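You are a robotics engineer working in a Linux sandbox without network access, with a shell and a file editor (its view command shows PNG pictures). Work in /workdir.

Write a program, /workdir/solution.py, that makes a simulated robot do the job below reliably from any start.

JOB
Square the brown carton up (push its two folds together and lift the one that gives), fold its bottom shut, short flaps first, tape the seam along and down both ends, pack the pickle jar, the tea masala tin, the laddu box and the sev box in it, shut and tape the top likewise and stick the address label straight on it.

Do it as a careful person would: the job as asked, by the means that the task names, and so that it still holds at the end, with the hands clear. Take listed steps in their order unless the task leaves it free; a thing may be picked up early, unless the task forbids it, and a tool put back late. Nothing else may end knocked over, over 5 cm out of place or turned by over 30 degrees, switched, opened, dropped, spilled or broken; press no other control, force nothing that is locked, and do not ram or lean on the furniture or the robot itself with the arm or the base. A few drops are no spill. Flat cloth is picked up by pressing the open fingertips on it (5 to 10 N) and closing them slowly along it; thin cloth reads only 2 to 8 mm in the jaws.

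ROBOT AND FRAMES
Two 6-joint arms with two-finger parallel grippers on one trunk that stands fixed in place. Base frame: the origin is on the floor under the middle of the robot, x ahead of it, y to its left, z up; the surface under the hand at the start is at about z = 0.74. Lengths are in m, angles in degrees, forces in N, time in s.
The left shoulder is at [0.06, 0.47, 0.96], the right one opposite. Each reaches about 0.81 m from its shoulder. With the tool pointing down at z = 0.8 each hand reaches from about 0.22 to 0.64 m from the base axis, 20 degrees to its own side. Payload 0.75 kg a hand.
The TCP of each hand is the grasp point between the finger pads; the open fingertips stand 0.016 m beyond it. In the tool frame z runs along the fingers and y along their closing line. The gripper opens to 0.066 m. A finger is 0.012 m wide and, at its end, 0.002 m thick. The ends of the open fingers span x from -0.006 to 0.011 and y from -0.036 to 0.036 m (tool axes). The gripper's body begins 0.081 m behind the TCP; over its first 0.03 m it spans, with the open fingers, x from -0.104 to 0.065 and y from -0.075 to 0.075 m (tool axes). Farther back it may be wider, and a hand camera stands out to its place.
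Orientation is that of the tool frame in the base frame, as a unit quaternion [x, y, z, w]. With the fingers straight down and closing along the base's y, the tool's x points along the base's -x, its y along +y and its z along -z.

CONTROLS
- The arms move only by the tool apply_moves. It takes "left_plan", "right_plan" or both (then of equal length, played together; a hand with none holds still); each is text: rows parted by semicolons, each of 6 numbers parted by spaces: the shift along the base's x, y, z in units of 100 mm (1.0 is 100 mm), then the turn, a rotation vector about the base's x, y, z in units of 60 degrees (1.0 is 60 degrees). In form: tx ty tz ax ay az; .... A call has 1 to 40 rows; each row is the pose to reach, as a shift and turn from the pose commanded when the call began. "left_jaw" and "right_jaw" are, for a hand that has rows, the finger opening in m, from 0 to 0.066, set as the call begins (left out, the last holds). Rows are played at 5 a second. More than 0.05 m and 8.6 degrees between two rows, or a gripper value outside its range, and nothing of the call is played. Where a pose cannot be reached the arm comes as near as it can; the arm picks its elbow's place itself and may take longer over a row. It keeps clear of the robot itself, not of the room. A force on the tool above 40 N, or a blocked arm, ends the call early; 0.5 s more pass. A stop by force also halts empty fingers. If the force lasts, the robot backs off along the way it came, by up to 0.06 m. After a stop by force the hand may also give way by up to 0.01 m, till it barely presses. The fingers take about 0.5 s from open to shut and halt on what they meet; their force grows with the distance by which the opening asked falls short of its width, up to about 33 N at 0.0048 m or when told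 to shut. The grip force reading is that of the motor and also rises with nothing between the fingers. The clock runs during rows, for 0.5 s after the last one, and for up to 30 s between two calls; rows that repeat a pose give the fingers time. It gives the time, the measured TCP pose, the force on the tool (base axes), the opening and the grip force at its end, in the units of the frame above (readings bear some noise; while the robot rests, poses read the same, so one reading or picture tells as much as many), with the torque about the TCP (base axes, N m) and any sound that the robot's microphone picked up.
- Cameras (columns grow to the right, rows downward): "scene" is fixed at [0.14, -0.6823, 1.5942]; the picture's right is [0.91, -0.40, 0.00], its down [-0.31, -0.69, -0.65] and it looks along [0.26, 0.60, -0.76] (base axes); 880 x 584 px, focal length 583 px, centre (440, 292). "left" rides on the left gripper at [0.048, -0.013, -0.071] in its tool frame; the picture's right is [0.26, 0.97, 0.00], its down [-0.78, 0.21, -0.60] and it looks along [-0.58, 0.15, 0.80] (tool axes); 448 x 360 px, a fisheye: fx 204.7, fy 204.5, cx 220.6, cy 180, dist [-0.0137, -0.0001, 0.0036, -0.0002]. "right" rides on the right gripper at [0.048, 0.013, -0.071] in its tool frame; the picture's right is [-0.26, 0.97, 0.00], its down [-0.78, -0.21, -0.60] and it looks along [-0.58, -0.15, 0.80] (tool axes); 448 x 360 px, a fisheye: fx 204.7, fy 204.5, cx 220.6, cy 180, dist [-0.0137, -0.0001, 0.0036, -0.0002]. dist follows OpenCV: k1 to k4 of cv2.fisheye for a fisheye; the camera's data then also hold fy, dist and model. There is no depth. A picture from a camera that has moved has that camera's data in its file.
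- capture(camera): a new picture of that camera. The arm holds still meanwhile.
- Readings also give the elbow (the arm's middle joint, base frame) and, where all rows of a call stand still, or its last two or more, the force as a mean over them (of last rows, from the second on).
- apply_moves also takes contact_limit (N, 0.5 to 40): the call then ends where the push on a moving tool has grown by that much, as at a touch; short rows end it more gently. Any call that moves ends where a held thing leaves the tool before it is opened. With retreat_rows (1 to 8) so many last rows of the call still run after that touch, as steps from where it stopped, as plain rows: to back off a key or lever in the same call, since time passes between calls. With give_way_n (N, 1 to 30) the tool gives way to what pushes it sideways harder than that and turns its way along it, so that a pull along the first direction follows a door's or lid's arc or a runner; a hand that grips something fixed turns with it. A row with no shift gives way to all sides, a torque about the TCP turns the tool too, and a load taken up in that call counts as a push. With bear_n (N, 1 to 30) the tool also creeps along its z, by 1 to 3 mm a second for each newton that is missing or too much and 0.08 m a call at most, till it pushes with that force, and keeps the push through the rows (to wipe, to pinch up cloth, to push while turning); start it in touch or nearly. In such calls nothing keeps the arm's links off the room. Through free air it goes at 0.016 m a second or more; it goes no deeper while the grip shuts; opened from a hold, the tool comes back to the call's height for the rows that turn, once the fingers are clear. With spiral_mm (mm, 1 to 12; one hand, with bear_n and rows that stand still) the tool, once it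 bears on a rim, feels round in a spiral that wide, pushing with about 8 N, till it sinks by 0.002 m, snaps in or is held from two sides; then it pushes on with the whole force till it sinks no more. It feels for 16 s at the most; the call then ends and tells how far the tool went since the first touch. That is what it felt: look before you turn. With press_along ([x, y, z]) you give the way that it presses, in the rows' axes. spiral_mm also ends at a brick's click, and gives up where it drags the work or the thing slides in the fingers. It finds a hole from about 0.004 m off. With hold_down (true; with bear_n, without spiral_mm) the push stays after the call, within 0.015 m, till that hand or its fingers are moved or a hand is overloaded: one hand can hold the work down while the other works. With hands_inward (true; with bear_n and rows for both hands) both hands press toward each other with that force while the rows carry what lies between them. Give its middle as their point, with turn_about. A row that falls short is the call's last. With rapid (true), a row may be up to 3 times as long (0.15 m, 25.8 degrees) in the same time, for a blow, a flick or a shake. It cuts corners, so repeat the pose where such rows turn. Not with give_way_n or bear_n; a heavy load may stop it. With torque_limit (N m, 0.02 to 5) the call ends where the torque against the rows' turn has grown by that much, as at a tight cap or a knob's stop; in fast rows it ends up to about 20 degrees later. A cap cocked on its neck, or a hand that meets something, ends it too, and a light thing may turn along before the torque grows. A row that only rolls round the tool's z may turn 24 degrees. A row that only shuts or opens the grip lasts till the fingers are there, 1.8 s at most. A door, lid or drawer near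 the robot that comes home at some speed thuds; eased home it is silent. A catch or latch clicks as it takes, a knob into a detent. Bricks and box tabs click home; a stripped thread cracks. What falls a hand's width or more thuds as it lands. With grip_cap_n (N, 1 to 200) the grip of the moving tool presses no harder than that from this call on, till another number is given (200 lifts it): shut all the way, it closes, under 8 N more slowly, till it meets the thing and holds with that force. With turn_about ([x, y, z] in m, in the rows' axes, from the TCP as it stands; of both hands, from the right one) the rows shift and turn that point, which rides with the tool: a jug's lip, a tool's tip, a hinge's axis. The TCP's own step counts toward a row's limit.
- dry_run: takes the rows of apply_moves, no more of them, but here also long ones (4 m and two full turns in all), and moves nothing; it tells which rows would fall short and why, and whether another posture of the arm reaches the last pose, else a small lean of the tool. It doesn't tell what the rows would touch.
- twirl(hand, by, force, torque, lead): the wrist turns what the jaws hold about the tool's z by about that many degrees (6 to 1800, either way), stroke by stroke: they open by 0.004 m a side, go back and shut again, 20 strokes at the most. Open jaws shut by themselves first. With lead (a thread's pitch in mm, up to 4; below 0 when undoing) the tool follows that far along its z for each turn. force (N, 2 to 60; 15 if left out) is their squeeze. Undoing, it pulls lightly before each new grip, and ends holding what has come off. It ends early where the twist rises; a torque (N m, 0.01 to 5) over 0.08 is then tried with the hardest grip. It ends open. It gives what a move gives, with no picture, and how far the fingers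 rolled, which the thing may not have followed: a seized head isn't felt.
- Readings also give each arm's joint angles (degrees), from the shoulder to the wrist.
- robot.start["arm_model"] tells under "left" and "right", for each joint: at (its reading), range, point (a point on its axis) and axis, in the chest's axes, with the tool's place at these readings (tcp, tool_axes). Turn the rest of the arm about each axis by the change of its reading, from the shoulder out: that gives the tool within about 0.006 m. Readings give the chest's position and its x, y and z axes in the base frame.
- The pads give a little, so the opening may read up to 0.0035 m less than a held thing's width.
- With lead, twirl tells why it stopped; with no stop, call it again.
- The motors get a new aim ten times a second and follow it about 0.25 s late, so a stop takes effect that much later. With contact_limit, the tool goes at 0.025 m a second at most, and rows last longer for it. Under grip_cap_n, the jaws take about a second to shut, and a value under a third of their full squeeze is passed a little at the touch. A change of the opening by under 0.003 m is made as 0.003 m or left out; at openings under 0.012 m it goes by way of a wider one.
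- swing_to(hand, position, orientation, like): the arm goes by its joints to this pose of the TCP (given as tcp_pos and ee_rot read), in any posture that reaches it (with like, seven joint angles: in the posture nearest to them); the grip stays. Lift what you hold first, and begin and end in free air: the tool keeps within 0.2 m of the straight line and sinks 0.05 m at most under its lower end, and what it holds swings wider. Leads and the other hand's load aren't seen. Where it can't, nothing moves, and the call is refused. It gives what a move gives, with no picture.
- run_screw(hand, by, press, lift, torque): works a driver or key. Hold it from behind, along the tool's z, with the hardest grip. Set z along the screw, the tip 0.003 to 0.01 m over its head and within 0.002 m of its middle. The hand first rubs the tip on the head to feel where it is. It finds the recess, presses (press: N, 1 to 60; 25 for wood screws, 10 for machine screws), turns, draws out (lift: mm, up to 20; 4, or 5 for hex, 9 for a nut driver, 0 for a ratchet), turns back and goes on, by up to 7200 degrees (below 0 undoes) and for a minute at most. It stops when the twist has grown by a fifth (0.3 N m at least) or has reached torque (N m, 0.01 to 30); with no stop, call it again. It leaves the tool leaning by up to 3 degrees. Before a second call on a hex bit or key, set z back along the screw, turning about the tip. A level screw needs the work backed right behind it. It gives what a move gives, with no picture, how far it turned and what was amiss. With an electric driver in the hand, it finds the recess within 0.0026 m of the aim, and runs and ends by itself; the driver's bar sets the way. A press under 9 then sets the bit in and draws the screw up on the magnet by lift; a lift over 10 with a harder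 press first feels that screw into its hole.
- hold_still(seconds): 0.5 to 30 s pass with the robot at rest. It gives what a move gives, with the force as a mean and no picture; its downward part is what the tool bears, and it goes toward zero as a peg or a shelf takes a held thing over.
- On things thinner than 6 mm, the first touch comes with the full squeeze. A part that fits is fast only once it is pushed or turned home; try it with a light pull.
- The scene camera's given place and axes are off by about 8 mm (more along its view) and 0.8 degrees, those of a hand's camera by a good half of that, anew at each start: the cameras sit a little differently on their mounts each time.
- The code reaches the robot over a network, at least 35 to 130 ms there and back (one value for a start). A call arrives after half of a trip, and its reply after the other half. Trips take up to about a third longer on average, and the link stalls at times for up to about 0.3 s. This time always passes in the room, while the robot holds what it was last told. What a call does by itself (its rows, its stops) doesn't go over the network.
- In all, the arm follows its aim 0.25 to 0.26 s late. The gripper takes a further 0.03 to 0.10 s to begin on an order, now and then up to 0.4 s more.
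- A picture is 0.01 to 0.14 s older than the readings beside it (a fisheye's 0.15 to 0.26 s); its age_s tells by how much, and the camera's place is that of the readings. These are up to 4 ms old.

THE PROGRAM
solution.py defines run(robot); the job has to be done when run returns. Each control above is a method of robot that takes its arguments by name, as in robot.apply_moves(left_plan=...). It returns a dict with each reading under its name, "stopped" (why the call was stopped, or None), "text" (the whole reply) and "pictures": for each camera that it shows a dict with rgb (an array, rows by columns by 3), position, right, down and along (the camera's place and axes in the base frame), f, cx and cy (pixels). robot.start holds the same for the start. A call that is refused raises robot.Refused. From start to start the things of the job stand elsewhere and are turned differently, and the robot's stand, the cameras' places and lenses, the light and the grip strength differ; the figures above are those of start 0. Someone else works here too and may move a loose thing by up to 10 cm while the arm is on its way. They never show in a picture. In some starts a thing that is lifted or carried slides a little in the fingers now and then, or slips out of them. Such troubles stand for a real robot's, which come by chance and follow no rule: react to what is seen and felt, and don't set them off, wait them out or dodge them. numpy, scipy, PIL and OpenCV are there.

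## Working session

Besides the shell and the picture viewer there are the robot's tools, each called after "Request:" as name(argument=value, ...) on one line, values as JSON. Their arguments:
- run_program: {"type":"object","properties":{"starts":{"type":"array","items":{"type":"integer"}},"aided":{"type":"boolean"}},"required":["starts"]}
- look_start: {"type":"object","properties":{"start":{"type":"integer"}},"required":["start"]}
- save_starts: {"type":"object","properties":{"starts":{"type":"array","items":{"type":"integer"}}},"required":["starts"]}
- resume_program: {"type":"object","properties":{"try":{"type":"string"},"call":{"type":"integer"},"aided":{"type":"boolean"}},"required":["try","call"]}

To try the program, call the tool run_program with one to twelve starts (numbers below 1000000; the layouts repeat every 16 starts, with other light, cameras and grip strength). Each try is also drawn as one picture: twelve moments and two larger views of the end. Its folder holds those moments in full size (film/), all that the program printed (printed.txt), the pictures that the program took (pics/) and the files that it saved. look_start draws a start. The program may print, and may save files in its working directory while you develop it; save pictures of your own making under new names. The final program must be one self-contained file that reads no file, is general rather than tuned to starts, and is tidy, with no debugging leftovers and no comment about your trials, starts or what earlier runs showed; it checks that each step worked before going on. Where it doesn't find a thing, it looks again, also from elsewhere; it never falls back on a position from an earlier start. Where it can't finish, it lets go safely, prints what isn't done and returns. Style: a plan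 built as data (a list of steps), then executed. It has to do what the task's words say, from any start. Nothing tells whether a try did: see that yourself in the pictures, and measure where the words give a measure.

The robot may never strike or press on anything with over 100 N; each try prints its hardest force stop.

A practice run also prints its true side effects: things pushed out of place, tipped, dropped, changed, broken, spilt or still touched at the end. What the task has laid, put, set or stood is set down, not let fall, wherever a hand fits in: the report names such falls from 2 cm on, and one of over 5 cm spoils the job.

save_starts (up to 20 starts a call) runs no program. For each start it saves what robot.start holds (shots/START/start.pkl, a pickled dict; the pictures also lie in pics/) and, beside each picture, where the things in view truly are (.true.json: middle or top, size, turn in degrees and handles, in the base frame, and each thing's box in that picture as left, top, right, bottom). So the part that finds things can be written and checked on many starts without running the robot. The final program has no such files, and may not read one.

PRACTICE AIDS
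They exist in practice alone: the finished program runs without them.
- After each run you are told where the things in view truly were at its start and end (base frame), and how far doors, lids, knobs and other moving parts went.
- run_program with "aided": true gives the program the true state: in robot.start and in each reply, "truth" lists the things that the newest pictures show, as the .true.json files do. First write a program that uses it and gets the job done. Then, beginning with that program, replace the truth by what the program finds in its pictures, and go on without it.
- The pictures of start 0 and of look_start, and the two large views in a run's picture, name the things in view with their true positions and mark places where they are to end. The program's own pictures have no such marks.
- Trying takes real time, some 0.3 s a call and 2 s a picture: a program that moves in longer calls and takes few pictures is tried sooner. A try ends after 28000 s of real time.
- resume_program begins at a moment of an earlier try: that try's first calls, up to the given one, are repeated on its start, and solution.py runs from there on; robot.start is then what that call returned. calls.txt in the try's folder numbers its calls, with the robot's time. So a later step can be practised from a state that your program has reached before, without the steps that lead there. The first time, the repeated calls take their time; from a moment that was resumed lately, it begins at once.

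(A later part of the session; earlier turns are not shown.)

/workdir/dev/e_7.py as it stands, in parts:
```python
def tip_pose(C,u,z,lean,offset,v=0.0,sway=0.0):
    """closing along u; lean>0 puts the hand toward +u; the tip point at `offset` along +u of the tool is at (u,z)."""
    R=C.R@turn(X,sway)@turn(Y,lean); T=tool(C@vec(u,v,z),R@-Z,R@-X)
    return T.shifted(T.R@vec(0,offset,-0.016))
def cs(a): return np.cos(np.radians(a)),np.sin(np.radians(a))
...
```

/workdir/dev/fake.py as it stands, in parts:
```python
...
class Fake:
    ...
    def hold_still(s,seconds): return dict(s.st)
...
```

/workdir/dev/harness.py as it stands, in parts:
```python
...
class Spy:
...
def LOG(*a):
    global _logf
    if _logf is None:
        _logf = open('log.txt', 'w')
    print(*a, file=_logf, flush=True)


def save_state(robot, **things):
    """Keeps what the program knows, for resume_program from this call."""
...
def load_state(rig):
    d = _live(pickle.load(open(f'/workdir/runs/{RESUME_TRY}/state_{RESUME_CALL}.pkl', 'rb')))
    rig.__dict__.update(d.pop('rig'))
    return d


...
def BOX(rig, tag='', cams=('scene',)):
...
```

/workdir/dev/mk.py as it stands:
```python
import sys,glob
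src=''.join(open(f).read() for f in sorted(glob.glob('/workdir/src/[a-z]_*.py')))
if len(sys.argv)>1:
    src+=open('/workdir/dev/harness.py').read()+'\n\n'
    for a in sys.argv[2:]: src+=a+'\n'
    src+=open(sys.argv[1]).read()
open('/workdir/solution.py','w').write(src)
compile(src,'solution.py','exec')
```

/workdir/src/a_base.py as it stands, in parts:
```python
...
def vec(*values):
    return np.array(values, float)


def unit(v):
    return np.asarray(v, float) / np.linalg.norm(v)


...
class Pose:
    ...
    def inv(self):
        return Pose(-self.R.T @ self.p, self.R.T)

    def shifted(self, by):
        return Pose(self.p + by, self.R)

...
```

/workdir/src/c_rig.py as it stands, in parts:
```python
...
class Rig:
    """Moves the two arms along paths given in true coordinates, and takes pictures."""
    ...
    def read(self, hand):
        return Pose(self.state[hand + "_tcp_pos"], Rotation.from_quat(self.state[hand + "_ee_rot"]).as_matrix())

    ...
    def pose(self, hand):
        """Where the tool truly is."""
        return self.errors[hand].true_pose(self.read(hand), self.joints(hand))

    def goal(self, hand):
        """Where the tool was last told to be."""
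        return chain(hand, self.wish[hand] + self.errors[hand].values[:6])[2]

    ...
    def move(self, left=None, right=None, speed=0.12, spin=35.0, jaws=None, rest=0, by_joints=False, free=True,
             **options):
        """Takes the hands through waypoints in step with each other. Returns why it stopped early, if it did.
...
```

```bash
cd /workdir; cat $(ls -d runs/* | tail -1)/log.txt | cut -c1-110
```

```text
   mv 40 ('l', [0, 0, -5, 1, 0, 0], [-2, 2, 1]) ('r', [-3, -1, 1, 0, 0, 0], [0, 1, 1])
   mv 41 ('l', [0, 2, 0, 0, 0, 1], [0, 0, 2]) ('r', [0, -1, 2, 0, 0, -1], [1, 1, 2])
   mv 42 ('l', [1, -1, 1, 0, 0, 0], [-3, 1, 2]) ('r', [0, 2, 1, 0, 0, 0], [-3, -3, 2])
   mv 43 ('l', [1, 0, 0, 0, 0, 0], [-4, 3, 3]) ('r', [-1, 1, 0, 0, 0, 0], [-3, -2, 1])
   tips [-177.1    1.     3.7] [176.1  -1.    8.5]
  BOX touch [44] p [ 0.3976 -0.0131  0.7464] x -90.2 0.1 z up 90.0 th 2.0 {'lt': 0.0, 'lb': 0.0, 'bb': 0.0, 'b
== state saved at call 44  t 73.5
   mv 45 ('l', [3, 7, 0, 0, 0, 0], [-7, 13, 9]) ('r', [3, -12, -6, -2, 1, 0], [-1, -10, -2])
   tips [-172.3    2.9    3.2] [174.8   2.6  21.2]
  BOX  [46] p [ 0.4002 -0.0174  0.752 ] x -90.1 0.6 z up 90.0 th 5.9 {'lt': 0.0, 'bb': 0.0, 'lb': 0.0, 'bt': 0
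   mv 47 ('l', [3, 8, 0, 0, 0, 0], [-6, 15, 10]) ('r', [5, -14, -7, -2, 1, 0], [0, -13, -3])
   tips [-172.1    3.4    3.2] [173.8   4.8  28.8]
  BOX  [48] p [ 0.4016 -0.0169  0.7559] x -89.7 -0.1 z up 90.0 th 10.1 {'lt': 0.0, 'bb': 0.0, 'lb': 0.0, 'bt':
   mv 49 ('l', [4, 9, -3, 1, 0, 0], [-3, 10, 4]) ('r', [7, -14, -3, -2, 0, 0], [1, -11, 0])
   tips [-172.9    3.9    1. ] [164.1   6.9  60.9]
  BOX  [50] p [ 0.403  -0.0117  0.7724] x -89.5 0.1 z up 90.0 th 24.0 {'lt': 0.0, 'lb': 0.0, 'bb': 0.0, 'bt': 
   mv 51 ('l', [3, 5, -2, 0, 0, 1], [4, 1, -2]) ('r', [8, -3, 2, 0, -1, 0], [-1, -8, 6])
   tips [-176.3    2.7    1.2] [ 71.3   7.7 139.8]
  BOX  [52] p [0.4032 0.0351 0.8125] x -88.6 -0.5 z up 89.9 th 75.4 {'lt': 0.0, 'lb': 0.0, 'bb': 0.0, 'bt': 0.
   mv 53 ('r', [1, 0, -1, 0, 0, 0], [4, 4, -1])
  BOX rest [54] p [ 0.398  -0.01    0.7748] x -90.0 0.1 z up 90.0 th 26.3 {'lt': 0.0, 'lb': 0.0, 'bb': 0.0, 'b
== state saved at call 54  t 86.1
   mv 55 ('l', [1, 4, -1, 0, 0, 0], [2, 0, -1]) ('r', [-2, 0, 2, 0, 0, -1], [1, 0, 2])
   mv 56 ('l', [-1, -2, -1, 0, 0, 0], [0, 0, 1]) ('r', [3, 1, -2, 0, 0, 0], [-3, -2, 0])
   tips [-106.3   -1.3   66.6] [ 91.5   3.  117.6]
  BOX push 100 [57] p [ 0.4062 -0.0759  0.77  ] x -86.7 -0.1 z up 90.0 th 21.9 {'lt': 0.0, 'bb': 0.0, 'lb': 0.
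   mv 58 ('l', [-3, -3, -2, 0, 0, 0], [2, -1, -1]) ('r', [1, -1, -3, 0, 0, 0], [4, 2, -1])
  BOX rest [59] p [ 0.4062 -0.0759  0.77  ] x -86.7 -0.1 z up 90.0 th 21.9 {'bb': 0.0, 'lt': 0.0, 'lb': 0.0, '
   mv 60 ('l', [1, 0, 1, 0, 0, 0], [0, 0, 2]) ('r', [0, 2, 1, 0, 0, 0], [-3, -3, 1])
   tips [-107.8    1.1   66.3] [ 85.7   0.6 116.9]
  BOX push 106 [61] p [ 0.4062 -0.0776  0.7603] x -86.8 -0.0 z up 90.0 th 13.9 {'lt': 0.0, 'lb': 0.0, 'bb': 0.
   mv 62 ('l', [2, -1, 0, 0, 0, 0], [3, -2, -2]) ('r', [0, 1, 2, 0, 0, 0], [3, 2, -1])
  BOX rest [63] p [ 0.4062 -0.0776  0.7603] x -86.8 -0.0 z up 90.0 th 13.9 {'lt': 0.0, 'bb': 0.0, 'lb': 0.0, '
   mv 64 ('l', [0, 1, 0, 0, 0, 0], [0, -1, 2]) ('r', [0, 1, -1, 0, 0, 0], [-3, -3, 0])
   tips [-108.8   -0.3   63.3] [ 81.4   0.1 110.6]
  BOX push 112 [65] p [ 0.4056 -0.0795  0.7529] x -87.1 -0.1 z up 90.0 th 7.6 {'lt': 0.0, 'lb': 0.0, 'bb': 0.0
   mv 66 ('l', [-1, 1, 2, 0, 0, 0], [3, -2, -2]) ('r', [0, 1, -1, 0, 0, 0], [3, 2, -2])
  BOX rest [67] p [ 0.4056 -0.0795  0.7529] x -87.1 -0.1 z up 90.0 th 7.6 {'lt': 0.0, 'lb': 0.0, 'bb': 0.0, 'b
== state saved at call 67  t 113.3
```

```bash
cd /workdir; cat > dev/e_8.py <<'EOF'
def run(robot):
    robot=Spy(robot); rig=Rig(robot); S=load_state(rig); C=S['C']
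    BOX(rig,'start')
    R=rig.goal('right'); u=C.R[:,0]
    for du,dz in ((0.02,0.008),(0.04,0.014),(0.06,0.02),(0.08,0.025),(0.12,0.04)):
        rig.move(right=R.shifted(u*du+Z*dz),speed=0.05,rest=1); BOX(rig,f'back {du}')
    rig.move(left=rig.goal('left').shifted(-u*0.04+Z*0.03),rest=1); BOX(rig,'left off')
    for k in range(2):
        rig.state=robot.hold_still(seconds=10); BOX(rig,'wait')
    save_state(robot,rig=rig,C=C)
EOF
python3 dev/mk.py dev/e_8.py 'RESUME_CALL=67' "RESUME_TRY='015_start1'"; python3 dev/fake.py 2>&1 | tail -3
```

```text
fake ok, sim s 8
```

Request:
resume_program(try="015_start1", call=67, aided=true)

```text
start 1: the program ran to its end; ended at 126 s after 17 calls; force stops 2, the hardest at 40 N; side effects: parcel right is still touched; picture: runs/027_start1/film.png
truly, at the start (base frame, m): brown carton middle [0.427, 0.05, 0.742], turned -91.0 degrees; pickle jar middle [0.53, 0.464, 0.78], turned -54.0 degrees; brown carton inside top [0.384, 0.051, 0.813], turned -91.0 degrees; tea masala tin middle [0.576, 0.379, 0.779], turned -68.0 degrees; laddu box middle [0.44, 0.415, 0.764], turned -59.0 degrees; sev box middle [0.486, 0.33, 0.766], turned -59.0 degrees; address label middle [0.382, -0.46, 0.815], turned -82.0 degrees; brown carton back bottom flap middle [0.34, -0.088, 0.751], turned to 0.0 degrees (shut 90.0, open 0.0); brown carton front bottom flap middle [0.343, 0.052, 0.742], turned to 0.0 degrees (shut 90.0, open 0.0); brown carton back wall middle [0.424, -0.09, 0.751], turned to 178.0 degrees (shut 90.0, open 0.0); brown carton left bottom flap middle [0.347, 0.087, 0.748], turned to 0.0 degrees (shut 90.0, open 0.0); brown carton left wall middle [0.427, 0.085, 0.748], turned to 2.0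 degrees (shut 90.0, open 0.0); brown carton back top flap middle [0.508, -0.091, 0.751], turned to 0.0 degrees (shut 90.0, open 0.0); brown carton front top flap middle [0.51, 0.049, 0.742], turned to 0.0 degrees (shut 90.0, open 0.0); brown carton left top flap middle [0.507, 0.084, 0.748], turned to 0.0 degrees (shut 90.0, open 0.0); yellow tray middle [0.505, 0.395, 0.746], turned -62.0 degrees
truly, at the end (base frame, m): brown carton middle [0.409, -0.115, 0.758], turned -90.0 degrees; pickle jar middle [0.53, 0.464, 0.78], turned -54.0 degrees; tea masala tin middle [0.576, 0.379, 0.779], turned -68.0 degrees; laddu box middle [0.44, 0.415, 0.764], turned -59.0 degrees; sev box middle [0.486, 0.33, 0.766], turned -59.0 degrees; address label middle [0.382, -0.46, 0.815], turned -82.0 degrees; brown carton back wall middle [0.406, -0.107, 0.901], turned to 95.5 degrees (shut 90.0, open 0.0); brown carton right wall middle [0.408, -0.217, 0.845], turned to 84.5 degrees (shut 90.0, open 0.0); brown carton left wall middle [0.408, -0.005, 0.814], turned to 84.5 degrees (shut 90.0, open 0.0); brown carton right bottom flap middle [0.328, -0.217, 0.844], turned to -0.0 degrees (shut 90.0, open 0.0); brown carton right top flap middle [0.488, -0.216, 0.847], turned to 0.6 degrees (shut 90.0, open 0.0); brown carton back bottom flap middle [0.323, -0.107, 0.9], turned to 0.0 degrees (shut 90.0, open 0.0); brown carton back top flap middle [0.49, -0.107, 0.903], turned to 0.0 degrees (shut 90.0, open 0.0); brown carton left top flap middle [0.488, -0.005, 0.816], turned to 0.0 degrees (shut 90.0, open 0.0); brown carton left bottom flap middle [0.328, -0.005, 0.813], turned to 0.0 degrees (shut 90.0, open 0.0); red tape gun middle [0.446, -0.28, 0.769], turned -8.0 degrees
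truly, parts that move: brown carton back bottom flap turns from 90 (shut) to 0 (open) degrees: 0 at the start, 0 to 0 on the way, 0 at the end; brown carton front bottom flap turns from 90 (shut) to 0 (open) degrees: 0 at the start, 0 to 0.8 on the way, 0.8 at the end; brown carton back wall turns from 90 (shut) to 0 (open) degrees: 178 at the start, 57.1 to 178 on the way, 95.5 at the end; brown carton left bottom flap turns from 90 (shut) to 0 (open) degrees: 0 at the start, 0 to 0 on the way, 0 at the end; brown carton left wall turns from 90 (shut) to 0 (open) degrees: 2 at the start, 2 to 122.9 on the way, 84.5 at the end; brown carton back top flap turns from 90 (shut) to 0 (open) degrees: 0 at the start, 0 to 0 on the way, 0 at the end; brown carton front top flap turns from 90 (shut) to 0 (open) degrees: 0 at the start, 0 to 0.1 on the way, 0.1 at the end; brown carton left top flap turns from 90 (shut) to 0 (open) degrees: 0 at the start, 0 to 0 on the way, 0 at the end
```

```bash
cd /workdir; cat $(ls -d runs/* | tail -1)/log.txt | cut -c1-110
```

```text
  BOX start [68] p [ 0.4098 -0.0159  0.8225] x -90.3 -8.3 z up 90.0 th 122.9 {'lt': 0.0, 'lb': 0.0, 'bb': 0.0,
   mv 69 ('r', [0, -2, 3, 0, 0, 0], [3, 2, -2])
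  BOX back 0.02 [70] p [ 0.41   -0.0273  0.8259] x -89.6 -6.4 z up 89.3 th 111.4 {'lt': 0.0, 'lb': 0.0, 'bb': 
   mv 71 ('r', [0, 0, 0, 0, 0, 0], [4, 2, -1])
  BOX back 0.04 [72] p [ 0.4098 -0.0405  0.8146] x -90.5 1.3 z up 89.7 th 101.1 {'lb': 0.0, 'lt': 0.0, 'bb': 0
   mv 73 ('r', [0, 1, 0, 0, 0, 0], [4, 3, -2])
  BOX back 0.06 [74] p [ 0.41   -0.0506  0.8174] x -90.0 1.9 z up 89.3 th 92.6 {'lb': 0.0, 'lt': 0.0, 'bb': 0.
   mv 75 ('r', [0, -1, 1, 0, 0, 0], [4, 3, -2])
  BOX back 0.08 [76] p [ 0.4105 -0.0701  0.8212] x -90.1 3.7 z up 89.1 th 88.6 {'lb': 0.0, 'lt': 0.0, 'bb': 0.
   mv 77 ('r', [-1, 1, 2, 0, 0, 0], [4, 2, -1])
  BOX back 0.12 [78] p [ 0.4096 -0.1098  0.8287] x -90.2 8.0 z up 89.0 th 85.3 {'lb': 0.0, 'lt': 0.0, 'bb': 0.
   mv 79 ('l', [0, 1, 0, 1, 0, 0], [3, -2, -3])
  BOX left off [80] p [ 0.409  -0.11    0.8286] x -90.2 7.9 z up 89.1 th 85.2 {'bb': 0.0, 'bt': 0.0, 'lt': 0.0
  BOX wait [82] p [ 0.408  -0.1107  0.8289] x -90.1 8.0 z up 89.1 th 84.7 {'bb': 0.0, 'bt': 0.0, 'lt': 0.0, 'l
  BOX wait [84] p [ 0.4077 -0.1109  0.8297] x -90.2 8.5 z up 88.9 th 84.5 {'bb': 0.0, 'bt': 0.0, 'lt': 0.0, 'l
== state saved at call 84  t 125.6
```

```bash
cd /workdir; cd dev; python3 - <<'EOF'
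from util import *
import glob
f=sorted(glob.glob('/workdir/runs/027_start1/film/*')); print([os.path.basename(x) for x in f])
im=np.array(Image.open('/workdir/runs/027_start1/film.png').convert('RGB'))
Image.fromarray(im[600:]).save('/workdir/tmp/a.png')
EOF
```

```text
['00_76s.png', '01_81s.png', '02_94s.png', '03_95s.png', '04_96s.png', '05_98s.png', '06_101s.png', '07_103s.png', '08_115s.png', '09_115s.png', '10_126s.png', '11_126s.png']
```

View /workdir/tmp/a.png

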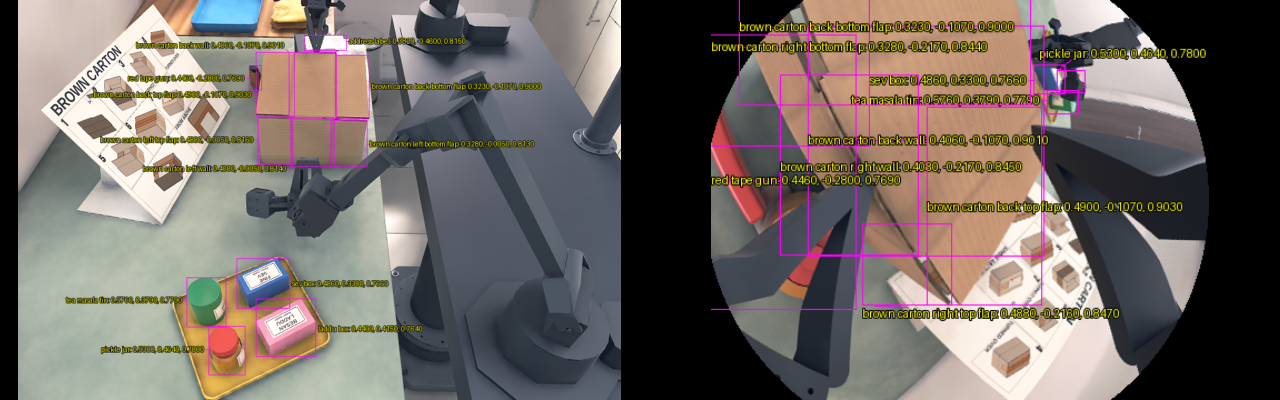

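```bash
cd /workdir
cat > dev/e_9.py <<'EOF'
exec(open('/workdir/dev/e_7.py').read().split('def run')[0])
def run(robot):
    robot=Spy(robot); rig=Rig(robot); S=load_state(rig); C=S['C']; bias=S['bias']
    def tips(w=0.033): LOG('   tips',((C.inv()@(rig.pose('left')@vec(0,-0.002,0.016)))*1000).round(1),((C.inv()@(rig.pose('right')@vec(0,-w,0.016)))*1000).round(1))
    def left(du,z): return tip_pose(C,-0.175+du,0.0036+z+bias[0],-30,0.002)
    def hook(th,sq,lift):
        c,s=cs(th); F=vec(0.21+0.14*c,0.14*s); F=F-sq*unit(F)
        return tip_pose(C,-0.175+F[0],0.004+F[1]+lift+bias[1],np.interp(th,[25,90],[6,30]),0.033)
    part=((2,0.004,0.002,0.004),(4,0.008,0.008,0.008),(6,0.012,0.008,0.01),(12,0.013,0.003,0.011),(25,0.009,0.002,0.008))
    rig.move(left=[left(p[3],0.0) for p in part],right=[hook(*p[:3]) for p in part],speed=0.03,rest=1,free=False); tips(); B,th,_=BOX(rig)
    part=((40,0.005,0,0.004),(55,0.003,-0.001,0.002),(68,0.002,-0.003,0.001),(78,0.002,-0.006,0.001))
    rig.move(left=[left(p[3],0.0) for p in part],right=[hook(*p[:3]) for p in part],speed=0.04,rest=1,free=False); tips(); B,th,_=BOX(rig)
    save_state(robot,rig=rig,C=C,bias=bias)
    rig.move(left=[left(-0.02,0.03),left(-0.11,0.13)],speed=0.1); B,th,_=BOX(rig,'left off')
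    for goal in (100,120,128):
        rig.move(right=[hook(t,0,-0.006) for t in np.linspace(th+3,goal,4)],speed=0.04,rest=2,free=False); tips(); B,th,_=BOX(rig,f'push {goal}')
    rig.move(right=[hook(t,0,0) for t in (120,110,100,90)],speed=0.04,rest=2,free=False); tips(); BOX(rig,'back')
    rig.move(right=[hook(82,0,0.003),hook(78,0,0.04)],speed=0.04,rest=2); B,th,_=BOX(rig,'rest')
    rig.state=robot.hold_still(seconds=10); B,th,_=BOX(rig,'wait')
    save_state(robot,rig=rig,C=C,B=B)
EOF
python3 dev/mk.py dev/e_9.py 'RESUME_CALL=44' "RESUME_TRY='026_start1'"; python3 dev/fake.py 2>&1 | tail -3
```

```text
fake ok, sim s 54
```

Request:
resume_program(try="026_start1", call=44, aided=true)

```text
start 1: the program ran to its end; ended at 108 s after 18 calls; force stops 0; side effects: none; picture: runs/028_start1/film.png
truly, at the start (base frame, m): brown carton middle [0.427, 0.05, 0.742], turned -91.0 degrees; pickle jar middle [0.53, 0.464, 0.78], turned -54.0 degrees; brown carton inside top [0.384, 0.051, 0.813], turned -91.0 degrees; tea masala tin middle [0.576, 0.379, 0.779], turned -68.0 degrees; laddu box middle [0.44, 0.415, 0.764], turned -59.0 degrees; sev box middle [0.486, 0.33, 0.766], turned -59.0 degrees; address label middle [0.382, -0.46, 0.815], turned -82.0 degrees; brown carton back bottom flap middle [0.34, -0.088, 0.751], turned to 0.0 degrees (shut 90.0, open 0.0); brown carton front bottom flap middle [0.343, 0.052, 0.742], turned to 0.0 degrees (shut 90.0, open 0.0); brown carton back wall middle [0.424, -0.09, 0.751], turned to 178.0 degrees (shut 90.0, open 0.0); brown carton left bottom flap middle [0.347, 0.087, 0.748], turned to 0.0 degrees (shut 90.0, open 0.0); brown carton left wall middle [0.427, 0.085, 0.748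], turned to 2.0 degrees (shut 90.0, open 0.0); brown carton back top flap middle [0.508, -0.091, 0.751], turned to 0.0 degrees (shut 90.0, open 0.0); brown carton front top flap middle [0.51, 0.049, 0.742], turned to 0.0 degrees (shut 90.0, open 0.0); brown carton left top flap middle [0.507, 0.084, 0.748], turned to 0.0 degrees (shut 90.0, open 0.0); yellow tray middle [0.505, 0.395, 0.746], turned -62.0 degrees
truly, at the end (base frame, m): brown carton middle [0.401, 0.041, 0.742], turned -90.0 degrees; pickle jar middle [0.53, 0.464, 0.78], turned -54.0 degrees; brown carton inside top [0.359, 0.042, 0.813], turned -90.0 degrees; tea masala tin middle [0.576, 0.379, 0.779], turned -68.0 degrees; laddu box middle [0.44, 0.415, 0.764], turned -59.0 degrees; sev box middle [0.486, 0.33, 0.766], turned -59.0 degrees; address label middle [0.382, -0.46, 0.815], turned -82.0 degrees; brown carton back wall middle [0.401, 0.014, 0.883], turned to 101.5 degrees (shut 90.0, open 0.0); brown carton back top flap middle [0.485, 0.013, 0.883], turned to 0.0 degrees (shut 90.0, open 0.0); brown carton back bottom flap middle [0.317, 0.014, 0.883], turned to 0.0 degrees (shut 90.0, open 0.0); brown carton right wall middle [0.4, -0.079, 0.812], turned to 78.5 degrees (shut 90.0, open 0.0); brown carton right top flap middle [0.48, -0.08, 0.812], turned to 0.0 degrees (shut 90.0, open 0.0); brown carton left wall middle [0.402, 0.134, 0.813], turned to 78.5 degrees (shut 90.0, open 0.0); brown carton right bottom flap middle [0.32, -0.079, 0.812], turned to -0.0 degrees (shut 90.0, open 0.0); brown carton left bottom flap middle [0.322, 0.135, 0.813], turned to 0.0 degrees (shut 90.0, open 0.0); brown carton left top flap middle [0.482, 0.134, 0.813], turned to 0.0 degrees (shut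 90.0, open 0.0)
truly, parts that move: brown carton back bottom flap turns from 90 (shut) to 0 (open) degrees: 0 at the start, 0 to 0 on the way, 0 at the end; brown carton front bottom flap turns from 90 (shut) to 0 (open) degrees: 0 at the start, 0 to 0.1 on the way, 0.1 at the end; brown carton back wall turns from 90 (shut) to 0 (open) degrees: 178 at the start, 45.8 to 178 on the way, 101.5 at the end; brown carton left bottom flap turns from 90 (shut) to 0 (open) degrees: 0 at the start, 0 to 0 on the way, 0 at the end; brown carton left wall turns from 90 (shut) to 0 (open) degrees: 2 at the start, 2 to 134.2 on the way, 78.5 at the end; brown carton back top flap turns from 90 (shut) to 0 (open) degrees: 0 at the start, 0 to 0 on the way, 0 at the end; brown carton front top flap turns from 90 (shut) to 0 (open) degrees: 0 at the start, 0 to 0.1 on the way, 0.1 at the end; brown carton left top flap turns from 90 (shut) to 0 (open) degrees: 0 at the start, 0 to 0 on the way, 0 at the end
```

```bash
cd /workdir; cat $(ls -d runs/* | tail -1)/log.txt | cut -c1-110
```

```text
   mv 45 ('l', [2, 7, -2, 0, 0, 1], [2, 5, 1]) ('r', [6, -9, -2, -1, 0, 0], [-1, -8, -2])
   tips [-174.4    2.3    1.8] [162.3   5.3  61.8]
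  BOX  [46] p [ 0.4025 -0.0102  0.7724] x -89.6 -0.1 z up 90.0 th 24.3 {'lt': 0.0, 'lb': 0.0, 'bb': 0.0, 'bt':
   mv 47 ('l', [0, 5, -2, 0, 1, 0], [3, 2, -3]) ('r', [5, 2, 9, 1, 0, -1], [-7, -9, 13])
   tips [-178.7    0.1    1.4] [ 59.6   5.1 142.5]
  BOX  [48] p [0.4016 0.0422 0.8126] x -89.1 -0.4 z up 90.2 th 79.3 {'lb': 0.0, 'lt': 0.0, 'bb': 0.0, 'bt': 0.
== state saved at call 48  t 80.8
   mv 49 ('l', [2, 0, 1, 0, 0, 0], [3, -1, -2])
  BOX left off [50] p [0.4017 0.0433 0.8125] x -89.0 -0.1 z up 90.1 th 79.7 {'bb': 0.0, 'bt': 0.0, 'lt': 0.0, 
   mv 51 ('r', [4, 4, 8, 1, -1, -1], [-3, -3, 8])
   tips [-285.2    0.9  134.5] [  6.4   3.9 143.2]
  BOX push 100 [52] p [0.4012 0.0695 0.8125] x -89.1 0.1 z up 90.0 th 101.1 {'bb': 0.0, 'bt': 0.0, 'lt': 0.0, 
   mv 53 ('r', [1, 5, 6, 1, 0, 0], [-2, -2, 6])
   tips [-285.5    0.7  134.7] [-40.6   1.1 125.3]
  BOX push 120 [54] p [0.4008 0.093  0.803 ] x -89.0 0.0 z up 90.0 th 122.0 {'bb': 0.0, 'bt': 0.0, 'rt': 0.0, 
   mv 55 ('r', [-1, 3, -1, 0, 0, 0], [-3, -2, 3])
   tips [-285.5    0.5  135. ] [-53.9  -0.7 107.7]
  BOX push 128 [56] p [0.4011 0.0938 0.7941] x -90.1 -0.0 z up 90.0 th 134.2 {'bb': 0.0, 'bt': 0.0, 'rt': 0.0,
   mv 57 ('r', [2, 2, 1, 0, 0, -1], [4, 4, 2])
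   tips [-285.6    0.3  135.1] [ 32.8   1.6 144.9]
  BOX back [58] p [0.4011 0.0484 0.8135] x -90.5 0.1 z up 90.1 th 95.8 {'bb': 0.0, 'bt': 0.0, 'lb': 0.0, 'lt':
   mv 59 ('r', [4, 1, -2, 0, 0, -1], [0, 0, -2])
  BOX rest [60] p [0.401  0.0275 0.8125] x -90.6 0.0 z up 90.1 th 78.5 {'bb': 0.0, 'bt': 0.0, 'lb': 0.0, 'lt':
  BOX wait [62] p [0.401  0.0275 0.8125] x -90.6 0.0 z up 90.1 th 78.5 {'bt': 0.0, 'bb': 0.0, 'lb': 0.0, 'lt':
== state saved at call 62  t 107.4
```

```bash
cd /workdir; ls; ls dev src; wc -l src/* dev/*.py
```

```text
dev
pics
runs
shots
solution.py
src
start0
tmp
dev:
calfit.py
calfit2.py
calfit3.py
calfit4.py
chk.py
e_1.py
e_2.py
e_3.py
e_4.py
e_5.py
e_6.py
e_7.py
e_8.py
e_9.py
e_cal.py
e_ctl.py
fake.py
fric.py
fric2.py
fric3.py
gunlib.py
handshape.py
harness.py
lay.py
mk.py
show.py
util.py

src:
a_base.py
b_arm.py
c_rig.py
d_edges.py
e_flat.py
  133 src/a_base.py
   79 src/b_arm.py
  142 src/c_rig.py
   56 src/d_edges.py
  154 src/e_flat.py
   57 dev/calfit.py
   55 dev/calfit2.py
   49 dev/calfit3.py
   27 dev/calfit4.py
    5 dev/chk.py
   26 dev/e_1.py
   36 dev/e_2.py
   34 dev/e_3.py
   28 dev/e_4.py
   26 dev/e_5.py
   19 dev/e_6.py
   42 dev/e_7.py
   10 dev/e_8.py
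   20 dev/e_9.py
   31 dev/e_cal.py
   24 dev/e_ctl.py
   34 dev/fake.py
   28 dev/fric.py
   16 dev/fric2.py
   29 dev/fric3.py
    6 dev/gunlib.py
   24 dev/handshape.py
  155 dev/harness.py
   27 dev/lay.py
    8 dev/mk.py
   19 dev/show.py
   46 dev/util.py
 1445 total
```

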